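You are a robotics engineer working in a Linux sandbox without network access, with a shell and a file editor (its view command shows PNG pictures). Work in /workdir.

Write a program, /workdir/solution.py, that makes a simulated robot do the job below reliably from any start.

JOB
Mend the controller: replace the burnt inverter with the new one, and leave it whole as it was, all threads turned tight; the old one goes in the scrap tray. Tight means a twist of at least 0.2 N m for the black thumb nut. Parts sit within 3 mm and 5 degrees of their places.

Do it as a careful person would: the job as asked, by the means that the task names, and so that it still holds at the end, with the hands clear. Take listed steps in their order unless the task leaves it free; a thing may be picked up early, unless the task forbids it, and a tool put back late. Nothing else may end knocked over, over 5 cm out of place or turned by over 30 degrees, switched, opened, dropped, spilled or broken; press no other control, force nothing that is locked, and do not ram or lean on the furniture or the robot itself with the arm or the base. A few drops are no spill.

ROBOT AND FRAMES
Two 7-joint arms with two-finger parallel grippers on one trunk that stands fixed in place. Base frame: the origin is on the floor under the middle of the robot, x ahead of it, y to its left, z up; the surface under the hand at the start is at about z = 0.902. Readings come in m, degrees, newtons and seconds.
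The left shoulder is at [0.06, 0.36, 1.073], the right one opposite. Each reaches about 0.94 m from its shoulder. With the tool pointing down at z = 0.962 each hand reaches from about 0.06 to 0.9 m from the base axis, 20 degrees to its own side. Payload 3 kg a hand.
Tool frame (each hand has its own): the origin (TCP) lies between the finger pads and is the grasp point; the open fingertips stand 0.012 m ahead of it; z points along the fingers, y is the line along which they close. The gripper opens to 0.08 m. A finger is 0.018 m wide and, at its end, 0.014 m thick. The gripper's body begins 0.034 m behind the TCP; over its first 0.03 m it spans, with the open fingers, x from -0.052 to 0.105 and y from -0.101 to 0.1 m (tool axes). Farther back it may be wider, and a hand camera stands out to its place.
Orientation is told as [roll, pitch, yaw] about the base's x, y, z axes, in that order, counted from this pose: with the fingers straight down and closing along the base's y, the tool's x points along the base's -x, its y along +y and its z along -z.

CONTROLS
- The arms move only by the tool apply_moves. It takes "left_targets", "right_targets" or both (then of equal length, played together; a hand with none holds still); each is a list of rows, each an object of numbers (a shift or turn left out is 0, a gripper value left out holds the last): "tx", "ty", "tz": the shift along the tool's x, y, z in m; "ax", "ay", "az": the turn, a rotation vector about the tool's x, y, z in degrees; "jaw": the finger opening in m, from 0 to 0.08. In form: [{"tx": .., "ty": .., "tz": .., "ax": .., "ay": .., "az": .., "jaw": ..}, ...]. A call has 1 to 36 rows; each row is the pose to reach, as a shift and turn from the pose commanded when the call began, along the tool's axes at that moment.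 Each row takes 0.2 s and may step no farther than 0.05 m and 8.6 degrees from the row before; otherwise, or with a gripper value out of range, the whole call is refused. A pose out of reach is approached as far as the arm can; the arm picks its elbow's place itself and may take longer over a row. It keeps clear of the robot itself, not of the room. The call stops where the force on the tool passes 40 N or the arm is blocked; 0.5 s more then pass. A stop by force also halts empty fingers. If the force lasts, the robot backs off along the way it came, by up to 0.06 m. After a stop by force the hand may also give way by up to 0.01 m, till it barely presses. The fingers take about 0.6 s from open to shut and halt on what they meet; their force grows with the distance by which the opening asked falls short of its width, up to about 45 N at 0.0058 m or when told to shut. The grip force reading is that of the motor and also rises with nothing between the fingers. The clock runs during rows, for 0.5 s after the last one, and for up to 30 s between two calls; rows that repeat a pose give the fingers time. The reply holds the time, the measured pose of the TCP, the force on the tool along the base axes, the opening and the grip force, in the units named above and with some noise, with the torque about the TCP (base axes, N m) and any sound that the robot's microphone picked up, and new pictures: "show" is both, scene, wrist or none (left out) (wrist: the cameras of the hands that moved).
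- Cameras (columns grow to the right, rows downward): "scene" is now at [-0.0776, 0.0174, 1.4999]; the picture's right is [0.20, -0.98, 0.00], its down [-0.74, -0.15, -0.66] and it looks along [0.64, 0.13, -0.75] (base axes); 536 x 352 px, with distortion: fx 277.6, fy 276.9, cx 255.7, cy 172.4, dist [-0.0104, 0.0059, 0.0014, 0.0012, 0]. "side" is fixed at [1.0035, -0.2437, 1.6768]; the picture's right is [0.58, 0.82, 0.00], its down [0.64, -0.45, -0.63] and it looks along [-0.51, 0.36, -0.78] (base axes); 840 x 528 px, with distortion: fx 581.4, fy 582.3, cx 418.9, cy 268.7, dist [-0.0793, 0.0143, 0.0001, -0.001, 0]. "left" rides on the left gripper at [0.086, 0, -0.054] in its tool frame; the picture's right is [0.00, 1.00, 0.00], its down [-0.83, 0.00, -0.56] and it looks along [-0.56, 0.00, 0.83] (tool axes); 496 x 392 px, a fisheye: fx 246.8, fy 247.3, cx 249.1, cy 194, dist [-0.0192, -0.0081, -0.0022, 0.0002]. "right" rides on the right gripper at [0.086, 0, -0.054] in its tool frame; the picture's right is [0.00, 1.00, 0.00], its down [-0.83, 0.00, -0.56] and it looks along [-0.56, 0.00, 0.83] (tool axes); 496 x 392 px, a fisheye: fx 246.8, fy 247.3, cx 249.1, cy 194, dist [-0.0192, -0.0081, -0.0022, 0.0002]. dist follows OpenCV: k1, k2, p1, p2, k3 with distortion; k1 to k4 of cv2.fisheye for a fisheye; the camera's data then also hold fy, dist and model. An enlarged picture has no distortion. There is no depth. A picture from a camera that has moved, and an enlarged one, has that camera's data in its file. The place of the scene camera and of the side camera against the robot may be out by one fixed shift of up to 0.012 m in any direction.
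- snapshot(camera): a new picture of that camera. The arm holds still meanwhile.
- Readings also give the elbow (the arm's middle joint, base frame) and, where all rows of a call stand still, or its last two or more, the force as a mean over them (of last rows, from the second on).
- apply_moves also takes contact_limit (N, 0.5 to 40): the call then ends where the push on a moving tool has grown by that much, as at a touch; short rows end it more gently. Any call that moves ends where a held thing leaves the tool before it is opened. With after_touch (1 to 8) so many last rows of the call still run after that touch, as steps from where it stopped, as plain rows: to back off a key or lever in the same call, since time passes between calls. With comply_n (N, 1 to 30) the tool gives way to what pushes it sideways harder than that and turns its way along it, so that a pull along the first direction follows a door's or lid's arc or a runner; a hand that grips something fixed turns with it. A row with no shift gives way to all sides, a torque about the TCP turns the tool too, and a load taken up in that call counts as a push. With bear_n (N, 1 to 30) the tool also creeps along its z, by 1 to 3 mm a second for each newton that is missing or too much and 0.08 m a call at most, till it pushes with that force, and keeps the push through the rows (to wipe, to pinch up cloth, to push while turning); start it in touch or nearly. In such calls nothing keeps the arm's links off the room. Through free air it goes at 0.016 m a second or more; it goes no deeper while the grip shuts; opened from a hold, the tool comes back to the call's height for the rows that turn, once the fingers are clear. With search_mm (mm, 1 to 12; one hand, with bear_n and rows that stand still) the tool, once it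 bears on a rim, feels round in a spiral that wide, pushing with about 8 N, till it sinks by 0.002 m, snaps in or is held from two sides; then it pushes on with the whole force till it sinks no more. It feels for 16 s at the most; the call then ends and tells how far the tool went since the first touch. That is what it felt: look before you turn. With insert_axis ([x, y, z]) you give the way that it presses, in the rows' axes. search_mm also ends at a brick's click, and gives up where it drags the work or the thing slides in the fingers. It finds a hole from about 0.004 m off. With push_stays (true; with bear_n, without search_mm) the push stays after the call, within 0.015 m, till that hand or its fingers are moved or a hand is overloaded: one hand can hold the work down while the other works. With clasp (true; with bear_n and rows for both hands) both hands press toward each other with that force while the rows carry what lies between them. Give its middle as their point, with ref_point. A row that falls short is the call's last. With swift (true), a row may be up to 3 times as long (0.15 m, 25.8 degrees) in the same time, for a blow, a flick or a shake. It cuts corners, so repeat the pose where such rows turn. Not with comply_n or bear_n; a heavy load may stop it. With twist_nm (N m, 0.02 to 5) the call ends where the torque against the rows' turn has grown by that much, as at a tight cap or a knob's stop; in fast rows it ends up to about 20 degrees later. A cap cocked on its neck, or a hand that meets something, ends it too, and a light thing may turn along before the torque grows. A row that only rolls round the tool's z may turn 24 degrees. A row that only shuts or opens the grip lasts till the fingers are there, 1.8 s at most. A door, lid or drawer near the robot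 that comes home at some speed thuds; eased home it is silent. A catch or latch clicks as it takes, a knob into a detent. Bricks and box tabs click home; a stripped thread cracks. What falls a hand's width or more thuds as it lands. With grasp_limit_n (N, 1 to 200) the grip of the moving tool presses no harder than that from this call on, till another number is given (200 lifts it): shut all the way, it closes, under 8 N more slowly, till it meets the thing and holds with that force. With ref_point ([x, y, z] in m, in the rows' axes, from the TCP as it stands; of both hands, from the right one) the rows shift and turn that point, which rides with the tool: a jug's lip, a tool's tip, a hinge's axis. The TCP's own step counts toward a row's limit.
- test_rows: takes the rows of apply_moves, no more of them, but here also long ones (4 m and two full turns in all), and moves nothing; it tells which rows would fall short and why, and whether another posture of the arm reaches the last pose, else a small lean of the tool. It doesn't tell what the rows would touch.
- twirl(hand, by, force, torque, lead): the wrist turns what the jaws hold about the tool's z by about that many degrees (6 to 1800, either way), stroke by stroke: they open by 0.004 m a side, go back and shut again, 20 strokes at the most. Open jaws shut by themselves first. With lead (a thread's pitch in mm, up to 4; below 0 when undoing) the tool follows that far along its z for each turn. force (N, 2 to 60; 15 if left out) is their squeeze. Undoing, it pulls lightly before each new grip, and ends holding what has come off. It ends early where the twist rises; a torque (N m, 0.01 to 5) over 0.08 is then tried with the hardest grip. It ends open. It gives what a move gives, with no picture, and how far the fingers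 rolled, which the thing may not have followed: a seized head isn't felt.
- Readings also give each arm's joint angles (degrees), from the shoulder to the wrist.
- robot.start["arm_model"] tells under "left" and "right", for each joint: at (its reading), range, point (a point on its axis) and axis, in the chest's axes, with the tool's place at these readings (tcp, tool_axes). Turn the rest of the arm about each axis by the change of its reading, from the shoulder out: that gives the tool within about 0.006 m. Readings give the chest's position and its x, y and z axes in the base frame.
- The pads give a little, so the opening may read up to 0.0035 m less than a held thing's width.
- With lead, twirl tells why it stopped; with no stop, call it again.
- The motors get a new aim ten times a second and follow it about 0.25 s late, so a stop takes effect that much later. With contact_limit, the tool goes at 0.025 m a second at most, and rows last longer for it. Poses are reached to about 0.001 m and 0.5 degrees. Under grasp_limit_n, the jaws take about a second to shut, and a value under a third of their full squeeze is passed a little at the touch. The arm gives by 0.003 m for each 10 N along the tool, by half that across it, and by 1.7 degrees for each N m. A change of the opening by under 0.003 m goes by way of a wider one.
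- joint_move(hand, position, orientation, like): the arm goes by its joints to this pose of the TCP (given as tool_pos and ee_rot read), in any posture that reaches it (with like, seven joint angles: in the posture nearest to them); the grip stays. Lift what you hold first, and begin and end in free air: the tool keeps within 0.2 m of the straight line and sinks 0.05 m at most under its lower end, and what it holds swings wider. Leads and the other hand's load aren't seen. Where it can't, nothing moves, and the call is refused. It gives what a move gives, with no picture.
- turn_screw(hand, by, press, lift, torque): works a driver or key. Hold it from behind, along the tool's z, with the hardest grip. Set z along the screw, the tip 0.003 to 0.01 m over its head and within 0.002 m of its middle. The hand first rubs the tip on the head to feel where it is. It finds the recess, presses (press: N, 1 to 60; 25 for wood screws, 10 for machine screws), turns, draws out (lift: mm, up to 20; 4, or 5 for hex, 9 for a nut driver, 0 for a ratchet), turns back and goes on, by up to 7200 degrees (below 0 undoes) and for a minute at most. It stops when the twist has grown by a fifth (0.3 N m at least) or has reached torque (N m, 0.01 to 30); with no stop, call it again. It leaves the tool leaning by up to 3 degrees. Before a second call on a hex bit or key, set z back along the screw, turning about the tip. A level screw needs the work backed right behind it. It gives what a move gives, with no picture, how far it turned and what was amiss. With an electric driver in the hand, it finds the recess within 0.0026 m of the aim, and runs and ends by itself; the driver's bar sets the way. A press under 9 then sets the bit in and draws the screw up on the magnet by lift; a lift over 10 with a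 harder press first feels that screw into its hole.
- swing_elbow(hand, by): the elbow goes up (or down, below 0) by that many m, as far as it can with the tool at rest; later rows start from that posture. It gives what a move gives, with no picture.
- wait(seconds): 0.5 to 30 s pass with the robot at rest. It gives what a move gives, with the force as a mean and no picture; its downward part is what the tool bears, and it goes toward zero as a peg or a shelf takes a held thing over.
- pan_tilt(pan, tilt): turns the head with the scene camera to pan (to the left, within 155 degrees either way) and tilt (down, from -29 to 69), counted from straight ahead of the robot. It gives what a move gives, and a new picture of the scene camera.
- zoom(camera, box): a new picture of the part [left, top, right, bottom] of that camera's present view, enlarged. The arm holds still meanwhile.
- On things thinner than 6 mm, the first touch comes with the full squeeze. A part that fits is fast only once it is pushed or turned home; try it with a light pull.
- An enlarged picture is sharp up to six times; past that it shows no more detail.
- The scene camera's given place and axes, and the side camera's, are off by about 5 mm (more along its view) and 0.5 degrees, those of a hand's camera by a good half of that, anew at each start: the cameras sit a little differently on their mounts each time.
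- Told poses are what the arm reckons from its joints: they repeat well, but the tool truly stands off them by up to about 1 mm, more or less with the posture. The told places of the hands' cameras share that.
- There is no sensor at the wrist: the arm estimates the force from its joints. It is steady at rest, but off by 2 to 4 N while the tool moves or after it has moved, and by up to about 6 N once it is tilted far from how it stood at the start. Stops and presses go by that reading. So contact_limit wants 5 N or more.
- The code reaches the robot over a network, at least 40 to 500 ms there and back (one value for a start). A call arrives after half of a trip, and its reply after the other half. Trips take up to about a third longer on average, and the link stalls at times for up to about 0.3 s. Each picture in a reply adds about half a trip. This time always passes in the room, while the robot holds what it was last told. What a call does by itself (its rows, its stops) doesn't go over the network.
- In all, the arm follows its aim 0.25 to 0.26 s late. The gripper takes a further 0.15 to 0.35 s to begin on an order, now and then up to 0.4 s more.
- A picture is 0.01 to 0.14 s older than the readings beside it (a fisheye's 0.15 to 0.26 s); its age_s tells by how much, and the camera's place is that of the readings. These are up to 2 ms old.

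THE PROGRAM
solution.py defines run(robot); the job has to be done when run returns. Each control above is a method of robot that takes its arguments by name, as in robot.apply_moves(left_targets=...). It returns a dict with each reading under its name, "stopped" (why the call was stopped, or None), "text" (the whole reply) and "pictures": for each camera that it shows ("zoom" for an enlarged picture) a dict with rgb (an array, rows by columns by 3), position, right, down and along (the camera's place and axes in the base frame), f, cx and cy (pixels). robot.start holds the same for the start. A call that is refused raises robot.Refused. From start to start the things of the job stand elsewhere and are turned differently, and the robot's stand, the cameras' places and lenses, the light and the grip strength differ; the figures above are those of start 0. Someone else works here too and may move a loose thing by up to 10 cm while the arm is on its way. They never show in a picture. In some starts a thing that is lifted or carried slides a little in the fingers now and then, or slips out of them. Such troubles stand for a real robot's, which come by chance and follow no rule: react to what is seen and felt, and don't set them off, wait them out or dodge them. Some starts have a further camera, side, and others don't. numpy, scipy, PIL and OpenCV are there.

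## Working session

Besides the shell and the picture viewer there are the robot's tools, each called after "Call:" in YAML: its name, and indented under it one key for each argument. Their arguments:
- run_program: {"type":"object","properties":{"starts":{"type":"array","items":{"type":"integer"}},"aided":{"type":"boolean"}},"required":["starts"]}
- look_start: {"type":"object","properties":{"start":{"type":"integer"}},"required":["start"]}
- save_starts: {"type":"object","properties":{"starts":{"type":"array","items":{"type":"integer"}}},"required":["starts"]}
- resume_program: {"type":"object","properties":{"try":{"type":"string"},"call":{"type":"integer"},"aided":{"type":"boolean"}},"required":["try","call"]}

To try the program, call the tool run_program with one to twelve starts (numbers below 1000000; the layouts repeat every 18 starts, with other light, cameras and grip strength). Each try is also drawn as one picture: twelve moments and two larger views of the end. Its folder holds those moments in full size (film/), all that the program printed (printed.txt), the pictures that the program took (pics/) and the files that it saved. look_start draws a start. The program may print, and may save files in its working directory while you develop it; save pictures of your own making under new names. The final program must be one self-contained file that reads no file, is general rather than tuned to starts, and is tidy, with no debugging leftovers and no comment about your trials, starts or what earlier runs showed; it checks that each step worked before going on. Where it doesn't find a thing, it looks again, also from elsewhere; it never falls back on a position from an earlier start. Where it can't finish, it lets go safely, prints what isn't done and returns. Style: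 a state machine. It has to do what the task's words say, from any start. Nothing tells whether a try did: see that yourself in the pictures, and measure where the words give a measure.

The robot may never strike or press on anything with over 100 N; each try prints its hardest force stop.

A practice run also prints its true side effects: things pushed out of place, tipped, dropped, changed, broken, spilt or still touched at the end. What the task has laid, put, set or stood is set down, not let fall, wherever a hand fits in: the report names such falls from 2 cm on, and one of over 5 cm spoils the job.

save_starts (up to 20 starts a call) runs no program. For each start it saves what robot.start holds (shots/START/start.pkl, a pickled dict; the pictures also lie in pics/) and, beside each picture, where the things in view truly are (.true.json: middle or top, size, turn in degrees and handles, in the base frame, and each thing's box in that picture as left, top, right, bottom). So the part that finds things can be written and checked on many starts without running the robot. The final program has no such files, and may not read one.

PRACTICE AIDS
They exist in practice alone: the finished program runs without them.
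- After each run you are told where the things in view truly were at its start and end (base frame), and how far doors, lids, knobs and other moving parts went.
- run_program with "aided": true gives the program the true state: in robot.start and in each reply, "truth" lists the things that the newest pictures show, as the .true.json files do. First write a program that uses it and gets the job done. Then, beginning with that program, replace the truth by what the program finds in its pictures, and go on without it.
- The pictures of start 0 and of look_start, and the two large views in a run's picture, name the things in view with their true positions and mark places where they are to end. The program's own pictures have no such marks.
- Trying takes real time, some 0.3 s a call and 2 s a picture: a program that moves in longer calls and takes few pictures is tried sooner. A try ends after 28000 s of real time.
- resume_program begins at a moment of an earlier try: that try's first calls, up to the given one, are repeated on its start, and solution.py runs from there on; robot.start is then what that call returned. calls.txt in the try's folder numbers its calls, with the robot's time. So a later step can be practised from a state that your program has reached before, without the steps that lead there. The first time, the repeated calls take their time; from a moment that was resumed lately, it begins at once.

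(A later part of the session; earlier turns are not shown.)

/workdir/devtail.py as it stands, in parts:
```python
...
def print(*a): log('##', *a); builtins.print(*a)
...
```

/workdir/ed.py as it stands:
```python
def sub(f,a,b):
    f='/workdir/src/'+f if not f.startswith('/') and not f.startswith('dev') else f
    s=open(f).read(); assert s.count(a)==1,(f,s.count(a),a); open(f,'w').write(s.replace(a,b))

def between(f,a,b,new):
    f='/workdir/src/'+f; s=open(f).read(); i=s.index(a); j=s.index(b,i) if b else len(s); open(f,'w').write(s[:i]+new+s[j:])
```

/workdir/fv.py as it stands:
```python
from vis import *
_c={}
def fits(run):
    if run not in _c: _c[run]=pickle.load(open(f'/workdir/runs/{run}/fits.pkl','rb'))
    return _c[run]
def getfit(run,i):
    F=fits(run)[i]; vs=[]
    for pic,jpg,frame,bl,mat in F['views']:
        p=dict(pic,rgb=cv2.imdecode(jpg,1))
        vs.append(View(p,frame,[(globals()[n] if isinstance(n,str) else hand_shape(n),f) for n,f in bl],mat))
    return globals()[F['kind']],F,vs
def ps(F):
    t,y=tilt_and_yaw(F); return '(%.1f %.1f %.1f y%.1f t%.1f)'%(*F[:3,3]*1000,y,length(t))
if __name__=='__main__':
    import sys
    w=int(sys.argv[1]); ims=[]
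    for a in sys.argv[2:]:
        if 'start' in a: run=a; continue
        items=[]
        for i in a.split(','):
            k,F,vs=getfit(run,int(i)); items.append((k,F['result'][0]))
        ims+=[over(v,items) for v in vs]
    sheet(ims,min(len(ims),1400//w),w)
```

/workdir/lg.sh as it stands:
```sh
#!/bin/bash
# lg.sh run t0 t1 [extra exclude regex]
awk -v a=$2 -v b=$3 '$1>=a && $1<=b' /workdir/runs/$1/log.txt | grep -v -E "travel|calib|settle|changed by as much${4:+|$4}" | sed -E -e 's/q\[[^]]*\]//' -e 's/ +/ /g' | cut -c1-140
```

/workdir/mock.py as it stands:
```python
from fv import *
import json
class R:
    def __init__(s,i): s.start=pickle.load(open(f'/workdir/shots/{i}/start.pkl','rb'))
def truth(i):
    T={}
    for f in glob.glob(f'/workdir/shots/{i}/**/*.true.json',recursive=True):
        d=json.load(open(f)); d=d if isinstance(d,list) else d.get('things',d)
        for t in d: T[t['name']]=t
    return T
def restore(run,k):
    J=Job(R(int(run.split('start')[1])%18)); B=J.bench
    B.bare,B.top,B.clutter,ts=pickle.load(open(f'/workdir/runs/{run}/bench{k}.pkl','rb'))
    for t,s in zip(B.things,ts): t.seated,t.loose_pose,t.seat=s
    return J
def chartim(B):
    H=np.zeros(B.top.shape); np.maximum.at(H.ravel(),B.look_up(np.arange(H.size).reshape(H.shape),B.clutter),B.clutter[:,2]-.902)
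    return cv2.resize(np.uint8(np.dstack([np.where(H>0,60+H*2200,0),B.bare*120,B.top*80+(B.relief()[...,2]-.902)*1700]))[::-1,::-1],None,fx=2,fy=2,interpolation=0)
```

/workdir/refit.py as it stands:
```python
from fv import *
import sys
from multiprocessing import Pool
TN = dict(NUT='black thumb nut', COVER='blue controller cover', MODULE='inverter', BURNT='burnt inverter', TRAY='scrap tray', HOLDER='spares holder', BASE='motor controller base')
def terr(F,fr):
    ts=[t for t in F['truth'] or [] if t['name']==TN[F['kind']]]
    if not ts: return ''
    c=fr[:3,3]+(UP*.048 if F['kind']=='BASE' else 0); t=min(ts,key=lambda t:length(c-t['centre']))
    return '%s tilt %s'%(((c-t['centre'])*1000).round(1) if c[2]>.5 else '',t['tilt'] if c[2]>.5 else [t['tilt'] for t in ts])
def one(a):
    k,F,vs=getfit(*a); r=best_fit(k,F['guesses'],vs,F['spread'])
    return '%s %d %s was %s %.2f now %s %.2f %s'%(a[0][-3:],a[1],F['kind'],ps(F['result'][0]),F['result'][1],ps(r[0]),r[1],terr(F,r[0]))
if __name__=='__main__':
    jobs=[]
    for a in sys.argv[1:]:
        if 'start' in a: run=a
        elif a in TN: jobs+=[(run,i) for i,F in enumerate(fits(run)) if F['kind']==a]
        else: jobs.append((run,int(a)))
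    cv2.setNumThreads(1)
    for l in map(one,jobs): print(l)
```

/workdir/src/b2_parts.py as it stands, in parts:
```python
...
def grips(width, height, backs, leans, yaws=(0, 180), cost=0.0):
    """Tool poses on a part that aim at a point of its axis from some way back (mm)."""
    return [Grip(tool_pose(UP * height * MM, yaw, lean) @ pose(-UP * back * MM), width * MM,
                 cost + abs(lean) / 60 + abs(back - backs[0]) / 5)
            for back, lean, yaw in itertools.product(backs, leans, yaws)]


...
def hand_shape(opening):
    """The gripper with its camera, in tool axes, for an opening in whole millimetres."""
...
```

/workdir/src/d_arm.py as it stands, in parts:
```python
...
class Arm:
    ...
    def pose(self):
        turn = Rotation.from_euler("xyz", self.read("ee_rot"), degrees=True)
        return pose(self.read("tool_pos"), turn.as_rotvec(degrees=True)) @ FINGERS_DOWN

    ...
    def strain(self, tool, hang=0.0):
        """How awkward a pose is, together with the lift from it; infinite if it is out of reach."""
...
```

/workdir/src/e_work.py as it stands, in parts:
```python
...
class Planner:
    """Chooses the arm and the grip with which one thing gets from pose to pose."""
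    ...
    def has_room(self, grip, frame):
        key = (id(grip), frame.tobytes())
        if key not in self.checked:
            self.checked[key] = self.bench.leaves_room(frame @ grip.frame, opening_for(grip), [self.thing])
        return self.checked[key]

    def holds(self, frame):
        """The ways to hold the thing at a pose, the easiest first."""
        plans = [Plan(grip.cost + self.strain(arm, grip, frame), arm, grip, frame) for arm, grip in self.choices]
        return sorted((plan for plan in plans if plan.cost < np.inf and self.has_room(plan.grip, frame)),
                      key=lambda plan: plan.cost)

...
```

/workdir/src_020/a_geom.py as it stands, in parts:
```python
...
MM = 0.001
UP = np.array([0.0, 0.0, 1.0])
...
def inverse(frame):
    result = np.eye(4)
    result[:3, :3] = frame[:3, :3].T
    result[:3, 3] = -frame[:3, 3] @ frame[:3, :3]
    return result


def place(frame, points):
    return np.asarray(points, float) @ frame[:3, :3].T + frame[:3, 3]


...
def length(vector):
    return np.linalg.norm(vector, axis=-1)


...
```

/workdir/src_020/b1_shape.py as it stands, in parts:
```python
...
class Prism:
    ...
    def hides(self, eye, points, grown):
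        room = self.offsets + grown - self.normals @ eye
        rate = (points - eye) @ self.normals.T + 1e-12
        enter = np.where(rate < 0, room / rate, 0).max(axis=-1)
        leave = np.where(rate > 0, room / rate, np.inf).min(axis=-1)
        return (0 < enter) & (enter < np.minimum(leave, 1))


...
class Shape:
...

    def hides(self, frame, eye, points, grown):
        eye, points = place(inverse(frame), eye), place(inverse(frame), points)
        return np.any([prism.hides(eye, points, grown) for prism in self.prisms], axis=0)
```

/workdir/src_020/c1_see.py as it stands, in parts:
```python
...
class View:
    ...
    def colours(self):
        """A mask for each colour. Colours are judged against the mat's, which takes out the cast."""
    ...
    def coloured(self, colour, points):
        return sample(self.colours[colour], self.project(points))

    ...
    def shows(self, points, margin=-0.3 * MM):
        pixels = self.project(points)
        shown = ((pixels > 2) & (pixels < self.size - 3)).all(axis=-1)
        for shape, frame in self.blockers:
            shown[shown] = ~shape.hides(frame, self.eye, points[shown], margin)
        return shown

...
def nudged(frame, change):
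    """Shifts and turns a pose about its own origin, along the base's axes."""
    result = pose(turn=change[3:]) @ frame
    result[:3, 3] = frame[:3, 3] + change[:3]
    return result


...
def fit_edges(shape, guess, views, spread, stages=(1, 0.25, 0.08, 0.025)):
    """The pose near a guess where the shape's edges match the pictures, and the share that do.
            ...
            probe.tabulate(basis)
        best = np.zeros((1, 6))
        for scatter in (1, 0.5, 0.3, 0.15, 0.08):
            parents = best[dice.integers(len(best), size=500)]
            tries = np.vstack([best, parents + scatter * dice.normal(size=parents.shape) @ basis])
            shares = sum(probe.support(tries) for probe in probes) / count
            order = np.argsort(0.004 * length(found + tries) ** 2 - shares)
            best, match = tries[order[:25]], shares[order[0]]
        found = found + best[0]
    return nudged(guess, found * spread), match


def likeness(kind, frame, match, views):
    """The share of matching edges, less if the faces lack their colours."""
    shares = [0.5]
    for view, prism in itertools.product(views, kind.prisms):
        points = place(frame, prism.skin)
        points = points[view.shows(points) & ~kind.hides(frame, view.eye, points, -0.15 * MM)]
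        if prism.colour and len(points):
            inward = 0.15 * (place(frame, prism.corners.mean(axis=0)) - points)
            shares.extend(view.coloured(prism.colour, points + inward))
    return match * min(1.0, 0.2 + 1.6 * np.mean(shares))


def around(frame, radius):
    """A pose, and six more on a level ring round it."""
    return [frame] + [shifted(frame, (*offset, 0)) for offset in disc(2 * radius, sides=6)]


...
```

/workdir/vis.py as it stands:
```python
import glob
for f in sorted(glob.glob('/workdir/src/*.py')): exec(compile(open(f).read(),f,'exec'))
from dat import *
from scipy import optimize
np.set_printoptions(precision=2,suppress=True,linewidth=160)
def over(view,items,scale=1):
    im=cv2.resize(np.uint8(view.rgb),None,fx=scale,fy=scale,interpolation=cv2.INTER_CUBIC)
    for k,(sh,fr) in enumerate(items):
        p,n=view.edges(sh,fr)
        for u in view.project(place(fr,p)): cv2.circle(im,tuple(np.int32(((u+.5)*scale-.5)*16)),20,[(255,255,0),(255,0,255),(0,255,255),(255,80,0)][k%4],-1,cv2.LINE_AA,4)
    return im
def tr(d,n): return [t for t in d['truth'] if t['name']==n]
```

```bash
cd /workdir && for s in 6 8 10 11 14 15 16 21; do echo == $s; grep tighten runs/021_start$s/log.txt | cut -c1-230; done
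```

```text
== 6
1093.2   tighten False 43 T-0.05 23.3/18/-0.07/62/-93 T-0.11
1381.9   tighten False 65 T-0.08 24.6/15/0.11/3/-94 T-0.24
1446.5   tighten True 10 T-0.14 25.0/14/0.16/4/-94 T-0.01 24.8/13/0.13/4/-94 T-0.21 24.1/14/0.05/4/-94 23.3/16/0.24/4/-94 T-0.10 23.7/16/0.68/4/-94 T0.33
1692.4   tighten False 43 T0.26 23.3/12/0.20/124/-95 T0.24
1956.0   tighten False 62 T0.17 23.3/15/0.41/33/-95 T0.17
1992.8   tighten True 5 T0.03 T0.03 24.4/18/0.15/33/-96 23.5/15/0.21/33/-96 23.5/14/0.89/33/-96 T0.48
== 8
 881.1   tighten False 51 T-0.07 24.8/14/0.37/108/-54 T0.05
 976.7   tighten True 19 T-0.05 T-0.17 23.6/15/-0.09/106/-54 T-0.18 23.6/14/0.54/107/-54 T0.34 24.1/14/0.56/106/-54 T0.13 24.7/14/0.51/105/-54 T0.29
1248.6   tighten False 49 T-0.04 23.8/17/0.70/49/-54 T0.35
1493.5   tighten True 60 T-0.07 24.5/13/-0.01/41/-55 T-0.27 23.6/14/-0.02/42/-55 23.6/13/0.74/42/-55 T0.19 23.9/14/0.61/39/-56 T0.31 24.5/12/0.62/38/-56 T0.29
== 10
 928.1   tighten False 46 T-0.10 23.4/14/0.06/99/-104 T0.11
1057.3   tighten True 27 T-0.09 T0.20 23.4/15/0.36/37/-103 T0.22 23.5/13/0.64/31/-104 T0.35 24.1/14/0.44/29/-104 T0.10 24.8/15/0.52/28/-104 T0.32
1415.9   tighten False 57 T-0.16 23.5/15/-0.14/-39/-104 T-0.01
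1546.7   tighten True 29 T-0.07 T0.12 23.4/14/0.49/-112/-104 T0.21 23.5/14/0.75/-117/-104 T0.21 24.0/14/0.57/-120/-104 T0.27 24.7/13/0.66/-121/-104 T0.33
== 11
 818.9   tighten False 45 T-0.19 23.2/14/-0.22/102/-66 T-0.31
 905.8   tighten True 19 T-0.16 T0.02 23.2/14/0.62/77/-66 T0.21 23.2/14/0.56/71/-66 T0.29 23.6/13/0.64/67/-66 T0.20 24.5/15/0.49/66/-66 T0.19
1123.8   tighten False 43 T-0.07 23.2/14/-0.06/75/-67 T-0.02
1294.5   tighten False 54 T-0.05 24.8/17/0.45/-89/-67 T0.21
1325.4   tighten True 3 T-0.10 T-0.10 23.9/17/0.68/-90/-68 T0.32
== 14
 782.9   tighten False 52 T-0.01 24.5/15/0.15/-2/-103 T-0.06
 911.8   tighten True 36 T0.00 24.5/15/0.19/-5/-103 T-0.18 23.8/16/0.06/-5/-103 23.4/15/0.37/-5/-103 T0.17 23.8/14/0.62/-5/-103 T0.34 24.5/13/0.66/-6/-103 T0.35
1134.7   tighten False 47 T-0.09 23.4/15/-0.07/54/-104 T-0.09
1271.5   tighten True 41 T-0.01 24.5/12/0.00/-31/-103 T-0.16 23.8/14/-0.06/-31/-103 23.4/13/0.38/-31/-103 T0.19 23.8/14/0.81/-31/-103 T0.38 24.3/14/0.74/-32/-103 T0.36
== 15
 842.1   tighten False 49 T-0.10 24.3/13/0.06/124/-54 T-0.20
 909.9   tighten True 14 T-0.13 23.6/15/-0.18/125/-54 23.4/14/0.40/124/-54 T0.09 23.4/16/0.62/118/-54 T0.17 23.5/14/0.78/113/-54 T0.22 24.2/13/0.54/112/-54 T0.23
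1226.0   tighten False 57 T-0.00 24.6/17/0.10/74/-54 T-0.11
1278.8   tighten True 10 T-0.07 25.0/16/0.14/75/-54 T-0.01 24.8/15/0.25/75/-54 T-0.09 24.1/15/0.04/75/-54 23.4/16/0.19/75/-54 T0.08 23.8/14/0.74/75/-54 T0.43
== 16
1115.0   tighten True 54 T0.12 T0.00 24.0/16/0.03/-9/-109 T-0.09 23.6/14/0.40/-9/-109 T0.16 24.0/16/0.79/-10/-110 T0.32 24.4/16/0.55/-11/-110 T0.45
1313.7   tighten False 43 T0.13 24.8/18/0.00/125/-110 T0.03
1432.4   tighten True 35 T-0.02 T0.15 23.2/17/0.54/34/-110 T0.30 23.6/13/0.99/28/-110 T0.41 23.6/13/0.78/23/-110 T0.32 24.4/17/0.65/22/-110 T0.38
== 21
 875.0   tighten False 43 T0.00 24.4/16/0.04/150/-88 T-0.01
1115.7   tighten False 60 T0.01 24.8/13/0.50/41/-89 T0.03
1318.3   tighten False 43 T0.01 23.9/14/0.69/35/-93 T0.25
1453.6   tighten True 28 T-0.08 23.7/16/0.05/33/-93 23.5/15/0.68/33/-93 T0.29 24.2/14/0.65/32/-93 T0.33 24.8/16/0.47/31/-93 T0.21 25.1/15/0.51/31/-93 T0.25
1710.7   tighten False 45 T-0.11 23.2/15/-0.03/79/-93 T-0.03
1965.5   tighten False 62 T0.24 24.8/14/0.35/5/-94 T0.08
2008.5   tighten True 5 T-0.14 T-0.14 23.7/14/0.65/4/-94 T0.30 24.6/14/0.59/3/-94 T0.20
```

```bash
cd /workdir && sed -n '/def screw_down/,$p' src_020/f_job.py; grep -h tighten runs/020_start*/log.txt | cut -c1-200; grep -n "" runs/021_start4/calls.txt | awk -F'[: ]' 'NR>=548 && NR<=552' | cut -c1-400; ls runs/021_start4 | head -30
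```

```text
    def screw_down(self, nut):
        """Runs a nut down lightly to just over the cover, and then turns it tight."""
        arm = self.reach_nut(nut, -1)
        loose_turn = 360 * (nut.at[2] - nut.home[2, 3] - 0.9 * MM) / self.PITCH
        back = 0
        while loose_turn > 30:
            turn = min(self.STROKE, loose_turn)
            self.stroke(arm, back, -turn, -self.PITCH * turn / 360, self.LIGHT_GRIP)
            back, loose_turn = turn, loose_turn - turn
        tight = any(self.tighten(arm, back) for back in (back, *[self.STROKE] * 3))
        arm.let_go()
        nut.pose = nut.home
        self.locate_nut(arm, nut, arm.pose)
        if not tight or nut.at[2] - nut.home[2, 3] > 1.5 * MM:
            raise Trouble("the nut is not tight on the cover")
        nut.seated = True

    def tighten(self, arm, back):
        """One stroke with the hardest grip; tells whether the nut came tight in it.

        The grooves of the pads hold two corners of the nut. It takes about 0.4 N m to wedge the
        corners out of them, and that shows as a wider opening.
        """
        pressed = self.grip_hard(arm, back)
        narrowest, step = arm.width, self.STROKE / 36
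        for _ in range(36):
            arm.play([row((0, 0, self.PITCH * step / 360, 0, 0, step))])
            narrowest = min(narrowest, arm.width)
            if arm.width > narrowest + 0.7 * MM:
                break
        tight = arm.width > narrowest + 0.7 * MM
        arm.ease_off(pressed)
        return tight


def run(robot):
    Job(robot).run()
 716.2   tighten False 36 23.2/15/0.00/159/-97 23.2/15/-0.17/153/-97
 749.2   tighten True 21 23.5/13/0.13/79/-97 23.5/12/0.20/73/-97 23.2/12/0.27/67/-97 23.2/12/0.34/61/-97 23.5/13/0.45/55/-97 23.5/11/0.39/50/-97 23.5/11/0.78/44/-97 23.8/13/0.52/39/-97 24.5/14/0.45/39
 916.7   tighten True 34 23.5/16/-0.06/51/-97 23.5/14/0.12/44/-97 23.2/14/0.14/38/-97 23.2/15/-0.07/32/-97 23.2/14/0.18/26/-97 23.5/15/0.31/21/-97 23.5/16/0.50/15/-97 23.5/15/0.44/10/-97 24.3/14/0.42/
 918.6   tighten False 36 23.5/14/0.80/81/-56 23.7/14/0.72/76/-56
 940.6   tighten True 3 23.5/14/-0.02/76/-57 23.5/14/0.67/76/-57 24.4/11/0.63/76/-57
1162.5   tighten True 32 23.5/11/0.11/153/-58 23.5/11/0.09/146/-58 23.5/12/0.15/140/-58 23.5/10/0.38/133/-58 23.5/10/0.42/127/-58 23.5/11/0.59/120/-59 23.5/10/0.59/114/-59 23.7/10/0.69/108/-59 24.4/12
 878.4   tighten False 36 23.6/17/0.69/-31/-49 24.1/16/0.44/-32/-49
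 898.1   tighten True 3 23.6/16/0.42/-32/-49 24.0/14/0.53/-32/-49 24.8/15/0.36/-33/-49
1078.0   tighten False 36 24.6/12/0.13/57/-51 24.6/15/0.08/51/-51
1107.4   tighten True 14 25.0/14/0.52/16/-51 24.9/11/0.40/15/-51 24.4/12/0.25/15/-51 23.6/11/0.20/15/-51 23.4/13/0.55/12/-51 23.4/12/0.69/7/-51 23.4/14/0.85/1/-51 23.6/10/0.80/-5/-51 24.3/11/0.72/-5/-
 781.5   tighten False 36 23.6/17/0.09/145/-79 23.6/18/0.06/138/-79
 808.3   tighten True 12 23.6/13/-0.04/123/-79 23.6/14/0.01/118/-79 23.6/12/0.11/112/-79 23.2/13/0.38/107/-79 23.2/12/0.49/101/-79 23.6/14/0.64/95/-79 23.6/16/0.57/89/-79 23.6/14/0.81/84/-79 24.3/15/0
 980.1   tighten True 30 23.6/14/0.08/66/-79 23.6/13/0.21/59/-79 23.6/14/0.26/53/-79 23.6/14/0.44/47/-79 23.6/14/0.54/41/-79 23.6/13/0.68/36/-79 23.6/12/0.56/31/-79 24.3/12/0.61/29/-79 24.7/12/0.49/29
 765.4   tighten False 36 23.4/12/0.51/111/-38 23.4/12/0.69/106/-38
 785.2   tighten True 5 23.9/12/0.07/106/-38 23.4/12/0.61/106/-38 23.4/11/0.89/102/-38 23.6/11/0.62/96/-38 24.4/12/0.56/96/-38
 956.8   tighten True 32 24.8/10/0.43/-57/-39 24.3/11/0.40/-57/-39 23.5/9/0.11/-57/-39 23.4/12/0.54/-61/-39 23.4/12/0.41/-66/-39 23.4/11/0.72/-72/-39 23.4/12/0.68/-78/-39 23.5/11/0.69/-83/-39 24.4/12/
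1119.3   tighten True 32 24.0/11/0.13/50/-94 23.6/12/0.13/47/-94 23.6/13/0.23/41/-94 23.6/10/0.26/35/-94 23.6/9/0.48/29/-94 23.6/8/0.56/23/-94 24.0/10/0.46/19/-95 24.0/9/0.66/15/-99 24.4/10/0.55/10/-1
1310.7   tighten False 36 23.2/13/-0.07/-151/-103 23.2/11/0.01/-157/-103
1361.0   tighten True 30 24.0/12/0.06/66/-103 23.6/12/0.14/65/-103 23.2/11/0.31/59/-103 23.2/10/0.42/53/-103 23.2/13/0.53/47/-103 23.2/11/0.68/42/-103 23.6/12/0.63/36/-103 23.6/12/0.56/31/-103 24.8/10
548:548 1095.1 s wait
549:549 1096.4 s wait
550:550 1097.8 s wait
551:551 1098.9 s apply_moves
552:552 1099.2 s zoom
bench0.pkl
bench1.pkl
bench2.pkl
bench3.pkl
bench4.pkl
bench5.pkl
bench6.pkl
bench7.pkl
bench8.pkl
bench9.pkl
calls.txt
film
film.png
fits.pkl
log.txt
pics
printed.txt
solution.py
```

```bash
cd /workdir && ./lg.sh 021_start6 545 860 "fit#.*n6 v1" | cut -c1-170 | head -70
```

```text
 548.4 load [ 2.65 0.15 19.18] (690.4 23.5 1032.9 y87.5 t0.7) err [ 0.36 -0.5 -0.14] yaw -93.0 tilt 0
 555.3 lower l (690.5 28.8 981.0 y-92.7 t20.6) w37.4 F[2.6 0.2 0.3]
 562.4 >> heard: snap
 562.4 touch False l (690.8 29.2 967.3 y-92.8 t20.3) w37.4 F[-1. 2.9 16.6] dz 9.8
 566.7 let_go l (690.5 36.2 1016.1 y-92.7 t20.2) w49.3 F[ 2. -1.3 0.1]
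 572.5 fit#38 MODULE n7 v2 (690.6 25.5 949.2 y87.7 t0.0) like 0.52 err [-0.37 -0.53 0.15] yaw -93.0 tilt 0
 572.5 fit#39 MODULE n1 v2 (690.6 25.5 949.2 y87.7 t0.3) like 0.52 err [-0.38 -0.45 0.23] yaw -93.0 tilt 0
 572.5 fit#40 BASE n7 v2 (691.3 44.8 900.8 y87.4 t0.0) like 0.73 err [ 0.28 -1.25 -1.24] yaw -93.0 tilt 0
 572.5 STATE put the cover on cpu 44
 581.2 fit#41 COVER n7 v2 (589.4 290.1 928.5 y89.7 t0.1) like 0.77 err [-0.61 -0.92 -0.54] yaw -90.0 tilt 0
 581.2 fit#42 COVER n1 v2 (589.4 290.1 928.5 y89.7 t0.1) like 0.77 err [-0.61 -0.92 -0.54] yaw -90.0 tilt 0
 590.9 lower l (589.8 289.7 950.1 y-90.4 t0.2) w75.4 F[ 1. -2.3 0.1]
 597.5 seize l (589.3 290.3 949.1 y-90.3 t0.2) w57.8 F[-1. -2.8 1.7]
 606.8 fit#43 BASE n7 v2 (691.8 45.0 900.5 y87.7 t0.0) like 0.80 err [ 0.81 -1.01 -1.55] yaw -93.0 tilt 0
 610.0 load [-0.85 0.25 20.93] (692.4 43.8 1038.5 y87.6 t0.5) err [ 0.4 -1.23 -0.53] yaw -93.0 tilt 0
 616.5 lower l (691.1 45.7 996.3 y-92.5 t0.3) w57.8 F[ 2.5 -0.6 -1.9]
 616.5 load [-0.86 0.29 20.97] (691.4 44.9 975.3 y87.5 t0.1) err [ 0.36 -1.06 -0.67] yaw -93.0 tilt 0
 626.2 touch True l (691.9 45.2 977.2 y-92.3 t0.1) w57.8 F[ 2.3 -2.2 1.2] dz 8.5
 627.6 load [-0.82 0.28 20.95] (691.9 45.1 975.5 y87.7 t0.2) err [-0.09 -0.92 -0.45] yaw -92.0 tilt 0
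 635.1 touch True l (691.3 46.7 994.9 y-92.5 t0.4) w57.8 F[ 3.1 -2.9 -1.1] dz 26.3
 636.6 load [-0.78 0.27 20.93] (691.3 47.1 975.4 y87.6 t0.3) err [ 0.29 -0.95 -0.63] yaw -93.0 tilt 0
 644.9 touch True l (690.6 45.9 976.7 y-92.2 t0.6) w57.8 F[ 3.5 -2.9 1.2] dz 8.1
 646.4 load [-0.78 0.27 20.93] (690.1 45.3 975.3 y87.8 t0.2) err [ 0.07 -1.74 -0.73] yaw -92.0 tilt 0
 656.2 touch True l (691.7 44.5 977.4 y-92.4 t0.1) w57.8 F[ 2.2 -1.5 -0.7] dz 8.8
 657.7 load [-0.79 0.15 20.92] (691.6 42.6 974.5 y87.6 t0.1) err [-0.38 -1.36 -0.52] yaw -93.0 tilt 0
 665.0 touch True l (693.7 45.2 995.2 y-92.4 t0.4) w57.8 F[ 1.4 -2.4 1.1] dz 26.6
 666.5 load [-0.79 0.15 20.92] (693.2 45.6 975.0 y87.6 t0.2) err [ 0.16 -1.39 -1.02] yaw -93.0 tilt 0
 674.0 touch True l (691.7 47.5 995.2 y-92.4 t0.2) w57.8 F[ 0.7 -1.1 -1. ] dz 26.6
 675.4 load [-0.79 0.15 20.92] (691.8 47.9 974.7 y88.1 t0.2) err [-0.19 -1.05 -1.32] yaw -92.0 tilt 0
 681.3 touch True l (690.5 47.3 995.1 y-92.4 t0.2) w57.8 F[ 1.9 -1.7 0. ] dz 26.5
 682.8 load [-0.82 0.32 20.95] (690.5 46.3 974.7 y87.7 t0.1) err [ 0.47 -1.69 -1.25] yaw -93.0 tilt 0
 692.6 touch True l (690.4 46.1 977.2 y-92.4 t0.3) w57.8 F[ 1.3 0.9 -0.7] dz 8.5
 694.1 load [-0.82 0.38 21.03] (689.3 45.5 975.0 y87.6 t0.6) err [ 0.31 -1.5 -1.04] yaw -93.0 tilt 1
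 703.9 touch True l (690.4 44.6 977.1 y-92.5 t0.4) w57.8 F[ 1.9 -0.5 -0.4] dz 8.4
 705.4 load [-0.77 0.23 20.84] (689.6 43.5 975.4 y87.6 t0.8) err [-0.43 -1.53 -0.65] yaw -93.0 tilt 1
 712.6 touch True l (692.2 43.0 995.2 y-92.5 t0.1) w57.8 F[2.2 1. 1. ] dz 26.7
 714.1 load [-0.77 0.23 20.84] (691.0 42.6 974.9 y87.5 t0.1) err [-0.01 -1.44 -1.15] yaw -93.0 tilt 0
 721.3 touch True l (692.9 43.7 995.1 y-92.6 t0.1) w57.8 F[ 3.2 -0.1 -0.3] dz 26.6
 722.7 load [-0.77 0.28 20.89] (693.1 43.8 975.4 y88.0 t0.5) err [ 0.08 -1.15 -0.6 ] yaw -92.0 tilt 1
 730.1 touch True l (693.9 45.2 995.3 y-92.0 t0.1) w57.8 F[ 3.4 -0.3 -0.2] dz 26.7
 731.6 load [-0.77 0.28 20.89] (693.4 45.0 974.6 y87.6 t0.2) err [ 0.35 -1.04 -1.39] yaw -93.0 tilt 0
 737.6 touch True l (693.7 46.9 995.1 y-92.5 t0.2) w57.8 F[ 2.8 -1.9 -1.3] dz 26.5
 739.1 ## put the cover on: the cover does not go into its place
 744.6 load [-0.77 0.28 20.89] (600.1 259.8 1039.3 y89.9 t0.2) err [ 0.08 -1.16 -0.7 ] yaw -90.0 tilt 0
 751.2 lower l (600.1 260.5 956.9 y-90.2 t0.3) w57.8 F[ 1.6 -0.9 -0.9]
 754.5 touch True l (599.8 260.3 949.3 y-90.1 t0.3) w57.8 F[ 1.3 -1.6 0. ] dz 3.4
 758.6 let_go l (599.9 260.4 1023.1 y-90.2 t0.3) w69.7 F[ 2.2 -0.5 -0.3]
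 762.9 fit#59 COVER n7 v2 (599.6 259.7 928.6 y89.8 t0.1) like 0.77 err [-0.39 -1.26 -0.38] yaw -90.0 tilt 0
 762.9 fit#60 COVER n1 v2 (599.6 259.7 928.6 y89.8 t0.1) like 0.77 err [-0.39 -1.26 -0.38] yaw -90.0 tilt 0
 768.3 let_go l (600.0 260.0 1043.1 y-90.2 t0.3) w79.8 F[ 2.1 -0.5 -0.5]
 787.5 fit#61 BASE n7 v2 (692.3 44.1 900.8 y87.8 t0.0) like 0.39 err [ 1.33 -1.9 -1.2 ] yaw -93.0 tilt 0
 787.5 fit#62 COVER n7 v2 (599.7 259.1 927.1 y89.7 t0.1) like 0.70 err [-0.27 -1.9 -1.86] yaw -90.0 tilt 0
 787.5 fit#63 COVER n1 v2 (599.7 259.1 927.1 y89.7 t0.1) like 0.70 err [-0.27 -1.9 -1.86] yaw -90.0 tilt 0
 787.5 fit#64 NUT n7 v2 (590.6 138.2 908.2 y-1.6 t0.3) like 0.48 err [ 0.57 -1.85 -0.75] yaw 59.0 tilt 0
 787.5 fit#65 NUT n1 v2 (590.6 138.2 908.2 y-1.6 t0.3) like 0.48 err [ 0.57 -1.85 -0.75] yaw 59.0 tilt 0
 787.5 fit#66 NUT n7 v2 (590.7 -91.5 909.0 y-179.7 t0.2) like 0.42 err [-0.32 -1.5 -0. ] yaw 90.0 tilt 0
 787.5 fit#67 NUT n1 v2 (590.8 -91.6 909.2 y-179.9 t1.2) like 0.41 err [-0.19 -1.61 0.18] yaw 90.0 tilt 0
 787.5 fit#68 TRAY n7 v2 (709.0 -166.5 918.2 y90.2 t0.0) like 0.64 err [-1.01 -1.53 -0.81] yaw -90.0 tilt 0
 787.5 fit#69 HOLDER n7 v2 (701.1 238.4 907.0 y90.0 t0.0) like 0.61 err [ 1.1 -1.62 -1.97] yaw -90.0 tilt 0
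 787.5 STATE put the cover on cpu 67
 810.0 fit#70 COVER n7 v2 (599.6 259.6 928.3 y89.9 t0.1) like 0.78 err [-0.35 -1.44 -0.73] yaw -90.0 tilt 0
 810.0 fit#71 COVER n1 v2 (599.6 259.6 928.3 y89.9 t0.1) like 0.78 err [-0.35 -1.44 -0.73] yaw -90.0 tilt 0
 819.1 lower l (599.1 259.4 949.0 y-90.1 t0.4) w74.8 F[ 2. -2.2 0.4]
 822.6 seize l (599.9 259.7 949.0 y-90.1 t0.5) w57.8 F[ 1.3 -0.8 2. ]
 831.7 fit#72 BASE n7 v2 (691.4 44.7 900.0 y87.6 t0.0) like 0.83 err [ 0.38 -1.27 -2.02] yaw -93.0 tilt 0
 834.8 load [ 0.07 0.16 20.94] (692.0 45.2 1039.0 y87.7 t0.4) err [ 0.02 -0.81 -1.04] yaw -93.0 tilt 0
 841.3 lower l (691.5 44.8 996.4 y-92.4 t0.5) w57.8 F[ 1.8 -1.4 -0.5]
 841.3 load [ 0.12 0.14 20.85] (691.7 44.7 975.5 y87.6 t0.1) err [-0.29 -1.27 -1.45] yaw -93.0 tilt 0
 847.3 touch True l (691.9 44.6 973.3 y-92.4 t0.6) w57.8 F[ 1.9 -1. -1. ] dz 4.7
 851.4 let_go l (691.6 44.6 1023.1 y-92.4 t0.6) w69.7 F[ 1.7 -1.6 0.1]
```

```bash
cd /workdir && for d in runs/02[01]_start*; do echo -n "$d: "; awk '/STATE put the cover on/{f=1} /STATE do the nuts/{f=0} f' $d/log.txt | grep " touch " | sed -E 's/.*F(\[.*\]) dz (.*)/\2/' | tr '\n' ' '; echo; done; python fv.py 700 021_start6 43
```

```text
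runs/020_start0: 6.0 
runs/020_start13: 7.9 5.0 
runs/020_start17: 8.5 4.9 
runs/020_start2: 5.2 
runs/020_start5: 5.0 
runs/020_start7: 8.6 26.7 4.7 
runs/021_start1: 
runs/021_start10: 7.9 8.8 26.6 27.0 4.9 
runs/021_start11: 7.5 3.7 
runs/021_start12: 
runs/021_start14: 4.8 
runs/021_start15: 8.1 3.9 
runs/021_start16: 8.4 4.4 
runs/021_start21: 9.0 4.9 
runs/021_start35: 
runs/021_start4: 3.5 
runs/021_start6: 8.5 26.3 8.1 8.8 26.6 26.6 26.5 8.5 8.4 26.7 26.6 26.7 26.5 3.4 4.7 
runs/021_start8: 4.7 
```

View /workdir/v/m.png

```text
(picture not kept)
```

```bash
cd /workdir
awk '/STATE plug the new/{f=1} f' runs/021_start35/log.txt | grep -E "MODULE|seize|touch|##" | sed -E 's/q\[[^]]*\]//' | cut -c1-130 | head -14
cat > t6.py <<'E'
from mock import *
J=restore('021_start35',6); t=J.spare; print(ps(t.pose))
P=Planner(J.bench,t,itertools.product(J.arms,t.kind.grips)); H=P.holds(t.pose)
for p in H:
    T=t.pose@p.grip.frame
    print(p.arm.name,'%.1f'%p.cost,'w%.0f'%(p.grip.width*1000),'lean pick %.0f'%np.degrees(np.arccos(-T[2,2])),'rel %.0f'%np.degrees(np.arccos(-p.grip.frame[2,2])),'low %.1f'%((place(T,hand_shape(55).corners)[:,2].min()-.902)*1000))
for g in t.kind.grips[:108]:
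    T=t.pose@g.frame; l=np.degrees(np.arccos(-T[2,2])); r=np.degrees(np.arccos(-g.frame[2,2]))
    if l<66 and r<66: print('lean %.0f rel %.0f'%(l,r),'low %.1f'%((place(T,hand_shape(55).corners)[:,2].min()-.902)*1000),[('%.2f'%P.strain(a,g,t.pose)) for a in J.arms], P.has_room(g,t.pose))
E
python t6.py
```

```text
 495.6    fit#33 MODULE n7 v2 (632.4 197.1 910.3 y126.2 t90.0) like 0.53 err [0.41 0.09 0.29] yaw -46.0 tilt 90
 495.6    fit#34 MODULE n1 v2 (632.4 197.3 910.0 y124.9 t88.0) like 0.53 err [0.39 0.29 0.01] yaw -46.0 tilt 90
 520.8   seize l (623.1 209.2 922.2 y-53.7 t19.9)  w37.2 F[ 0.   2.2 -0.8]
 527.2    fit#35 MODULE n6 v1 (-10.4 -0.0 17.1 y-180.0 t109.5) like 0.20 
 535.8   touch True l (588.0 153.0 922.2 y-120.0 t20.1)  w37.2 F[-2.5 -0.5  1.5] dz 4.9
 547.4    fit#36 MODULE n7 v2 (580.6 140.3 910.7 y60.4 t90.1) like 0.52 err [-0.42  0.33  0.67] yaw -120.0 tilt 90
 547.4    fit#37 MODULE n1 v2 (580.7 140.4 910.8 y59.4 t89.7) like 0.53 err [-0.26  0.35  0.81] yaw -120.0 tilt 90
 565.9   seize l (585.7 149.7 919.1 y-119.3 t0.2)  w37.2 F[-0.5  1.2 -0.3]
 570.3    fit#38 MODULE n6 v1 (-11.3 -0.1 9.5 y-179.4 t89.6) like 0.69 
 579.1   touch True l (585.7 149.3 919.2 y-119.8 t0.7)  w37.2 F[-0.9  0.4  0.9] dz 3.7
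 589.0    fit#39 MODULE n7 v2 (580.1 139.8 910.2 y59.9 t89.8) like 0.54 err [ 0.1  -0.19  0.22] yaw -120.0 tilt 90
 589.0    fit#40 MODULE n1 v2 (580.1 139.8 910.2 y59.9 t89.8) like 0.54 err [ 0.1  -0.19  0.22] yaw -120.0 tilt 90
 607.5   seize l (585.8 149.6 918.7 y-120.4 t0.1)  w37.2 F[-1.1  0.5  1.5]
 612.0    fit#41 MODULE n6 v1 (-11.5 -0.0 9.1 y-179.8 t89.3) like 0.70 
(632.8 196.3 908.9 y126.0 t90.0)
left 3.5 w38 lean pick 30 rel 60 low 2.8
lean 30 rel 60 low -0.6 ['1.67', 'inf'] False
lean 40 rel 50 low -1.8 ['1.66', 'inf'] False
lean 50 rel 40 low -2.6 ['1.67', 'inf'] False
lean 60 rel 30 low -13.7 ['1.66', 'inf'] False
lean 60 rel 30 low -68.2 ['1.69', 'inf'] False
lean 50 rel 40 low -48.7 ['1.59', 'inf'] False
lean 40 rel 50 low -27.5 ['1.42', 'inf'] False
lean 30 rel 60 low -5.3 ['1.20', 'inf'] False
lean 30 rel 60 low 2.8 ['1.67', 'inf'] True
lean 40 rel 50 low 1.3 ['1.66', 'inf'] False
lean 50 rel 40 low -0.1 ['1.67', 'inf'] False
lean 60 rel 30 low -11.7 ['1.66', 'inf'] False
lean 60 rel 30 low -66.2 ['1.69', 'inf'] False
lean 50 rel 40 low -46.2 ['1.59', 'inf'] False
lean 40 rel 50 low -24.5 ['1.42', 'inf'] False
lean 30 rel 60 low -1.8 ['1.20', 'inf'] False
```

```bash
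cd /workdir && cp -r src src_021 && cat > e1.py <<'E'
from ed import *
# likeness
sub('b1_shape.py','''    def hides(self, frame, eye, points, grown):
        eye, points = place(inverse(frame), eye), place(inverse(frame), points)
        return np.any([prism.hides(eye, points, grown) for prism in self.prisms], axis=0)
''','''    def hides(self, frame, eye, points, grown, but=None):
        eye, points = place(inverse(frame), eye), place(inverse(frame), points)
        return np.any([prism.hides(eye, points, grown) & (prism is not but) for prism in self.prisms], axis=0)
''')
between('c1_see.py','def likeness(','def around(','''def likeness(kind, frame, match, views):
    """The share of matching edges, less if the parts in sight lack their colours."""
    shares = [0.5] * 10
    for view, prism in itertools.product(views, kind.prisms):
        points = place(frame, 0.85 * prism.skin + 0.15 * prism.corners.mean(axis=0))
        points = points[view.shows(points) & ~kind.hides(frame, view.eye, points, 0.8 * MM, but=prism)]
        if prism.colour and len(points):
            shares.extend(view.coloured(prism.colour, points))
    return match * min(1.0, 0.2 + 1.6 * np.mean(shares))


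''')
sub('c1_see.py','''        found = found + best[0]
    return nudged(guess, found * spread), match
''','''        found = found + best[0]
        match *= min(1.0, count / (0.15 * len(shape.points)))       # a glimpse proves little
    return nudged(guess, found * spread), match
''')
E
python e1.py && ./build.sh && cat vis.py | head -20; nproc
cat > lk.py <<'E'
from fv import *
import sys
from refit import TN
from multiprocessing import Pool
def one(run):
    out=[]
    for i,F in enumerate(fits(run)):
        if len(F['guesses']) in (1,11): continue
        k,F,vs=getfit(run,i); fr,old=F['result']
        _,m=fit_edges(k,fr,vs,F['spread'],stages=(.025,)); new=likeness(k,fr,m,vs)
        ts=[t for t in F['truth'] or [] if t['name']==TN[F['kind']]]
        c=fr[:3,3]+(UP*.048 if F['kind']=='BASE' else 0)
        e=min([length(c-t['centre']) for t in ts] or [1])*1000 if c[2]>.5 else -1
        out.append((run,i,F['kind'],'hand' if e<0 else 'far' if F['spread'][0]>=5 else 'close',e,old,new,m))
    _c=sys.modules['fv']._c; _c.clear()
    return out
if __name__=='__main__':
    cv2.setNumThreads(0)
    R=sum(map(one,[r.split('/')[-1] for r in sys.argv[1:]]),[]); pickle.dump(R,open('v/lk.pkl','wb'))
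    for key in sorted({r[2:4] for r in R}):
        g=sorted([r for r in R if r[2:4]==key and r[4]<7],key=lambda r:r[6]); b=sorted([r for r in R if r[2:4]==key and r[4]>=7],key=lambda r:-r[6])
        f=lambda r:'%s#%d %.2f>%.2f(m%.2f)'%(r[0].replace('_start','/'),r[1],r[5],r[6],r[7])
        print(key,len(g),'med %.2f'%np.median([r[6] for r in g]),*map(f,g[:3]),'| BAD',*map(f,b[:3]))
E
time python lk.py runs/021_start*
```

```text
1649 solution.py
import glob
for f in sorted(glob.glob('/workdir/src/*.py')): exec(compile(open(f).read(),f,'exec'))
from dat import *
from scipy import optimize
np.set_printoptions(precision=2,suppress=True,linewidth=160)
def over(view,items,scale=1):
    im=cv2.resize(np.uint8(view.rgb),None,fx=scale,fy=scale,interpolation=cv2.INTER_CUBIC)
    for k,(sh,fr) in enumerate(items):
        p,n=view.edges(sh,fr)
        for u in view.project(place(fr,p)): cv2.circle(im,tuple(np.int32(((u+.5)*scale-.5)*16)),20,[(255,255,0),(255,0,255),(0,255,255),(255,80,0)][k%4],-1,cv2.LINE_AA,4)
    return im
def tr(d,n): return [t for t in d['truth'] if t['name']==n]
2
('BASE', 'close') 73 med 0.72 021/8#25 0.45>0.41(m0.58) 021/14#25 0.51>0.41(m0.51) 021/15#25 0.47>0.42(m0.63) | BAD
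('BASE', 'far') 18 med 0.57 021/6#61 0.39>0.39(m0.39) 021/12#67 0.42>0.42(m0.42) 021/12#37 0.43>0.43(m0.43) | BAD
('BURNT', 'close') 12 med 0.53 021/11#31 0.44>0.44(m0.44) 021/6#31 0.50>0.50(m0.50) 021/16#31 0.49>0.50(m0.50) | BAD
('BURNT', 'hand') 12 med 0.61 021/8#29 0.48>0.48(m0.48) 021/11#29 0.54>0.54(m0.54) 021/15#29 0.56>0.56(m0.56) | BAD
('COVER', 'close') 124 med 0.67 021/4#5 0.47>0.47(m0.47) 021/10#127 0.48>0.49(m0.49) 021/21#172 0.49>0.49(m0.49) | BAD
('COVER', 'far') 31 med 0.62 021/4#0 0.48>0.48(m0.48) 021/12#0 0.49>0.48(m0.48) 021/4#80 0.48>0.49(m0.49) | BAD 021/16#99 0.04>0.04(m0.17)
('COVER', 'hand') 53 med 0.70 021/8#45 0.63>0.63(m0.63) 021/8#22 0.63>0.63(m0.63) 021/8#44 0.63>0.63(m0.63) | BAD
('HOLDER', 'far') 31 med 0.59 021/16#71 0.51>0.51(m0.51) 021/12#77 0.51>0.51(m0.51) 021/12#90 0.51>0.51(m0.51) | BAD
('MODULE', 'close') 50 med 0.53 021/12#52 0.04>0.04(m0.06) 021/10#33 0.43>0.43(m0.43) 021/6#38 0.52>0.45(m0.52) | BAD 021/12#91 0.05>0.07(m0.10) 021/12#78 0.02>0.02(m0.06) 021/12#65 0.02>0.02(m0.06)
('MODULE', 'far') 25 med 0.50 021/4#1 0.39>0.39(m0.39) 021/8#1 0.40>0.39(m0.39) 021/6#1 0.40>0.40(m0.40) | BAD 021/12#57 0.36>0.11(m0.11) 021/12#70 0.32>0.10(m0.10) 021/12#83 0.32>0.10(m0.10)
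('MODULE', 'hand') 39 med 0.60 021/6#37 0.08>0.07(m0.28) 021/15#37 0.18>0.20(m0.47) 021/35#35 0.20>0.41(m0.72) | BAD
('NUT', 'close') 103 med 0.59 021/11#79 0.40>0.40(m0.40) 021/10#53 0.44>0.44(m0.44) 021/35#19 0.43>0.44(m0.44) | BAD
('NUT', 'far') 38 med 0.56 021/12#42 0.34>0.34(m0.34) 021/4#83 0.38>0.38(m0.38) 021/4#81 0.41>0.42(m0.42) | BAD
('NUT', 'hand') 60 med 0.53 021/8#88 0.44>0.43(m0.43) 021/10#57 0.44>0.45(m0.45) 021/10#56 0.47>0.45(m0.45) | BAD
('TRAY', 'close') 24 med 0.75 021/8#30 0.58>0.58(m0.58) 021/14#28 0.62>0.62(m0.62) 021/8#28 0.64>0.63(m0.63) | BAD
('TRAY', 'far') 31 med 0.56 021/4#3 0.46>0.47(m0.47) 021/4#85 0.51>0.51(m0.51) 021/35#3 0.52>0.52(m0.52) | BAD
real	0m37.943s
user	0m55.952s
sys	0m0.675s
```

```bash
cd /workdir && python fv.py 340 021_start6 36 37 021_start15 37 021_start35 35
```

```text
(no output)
```

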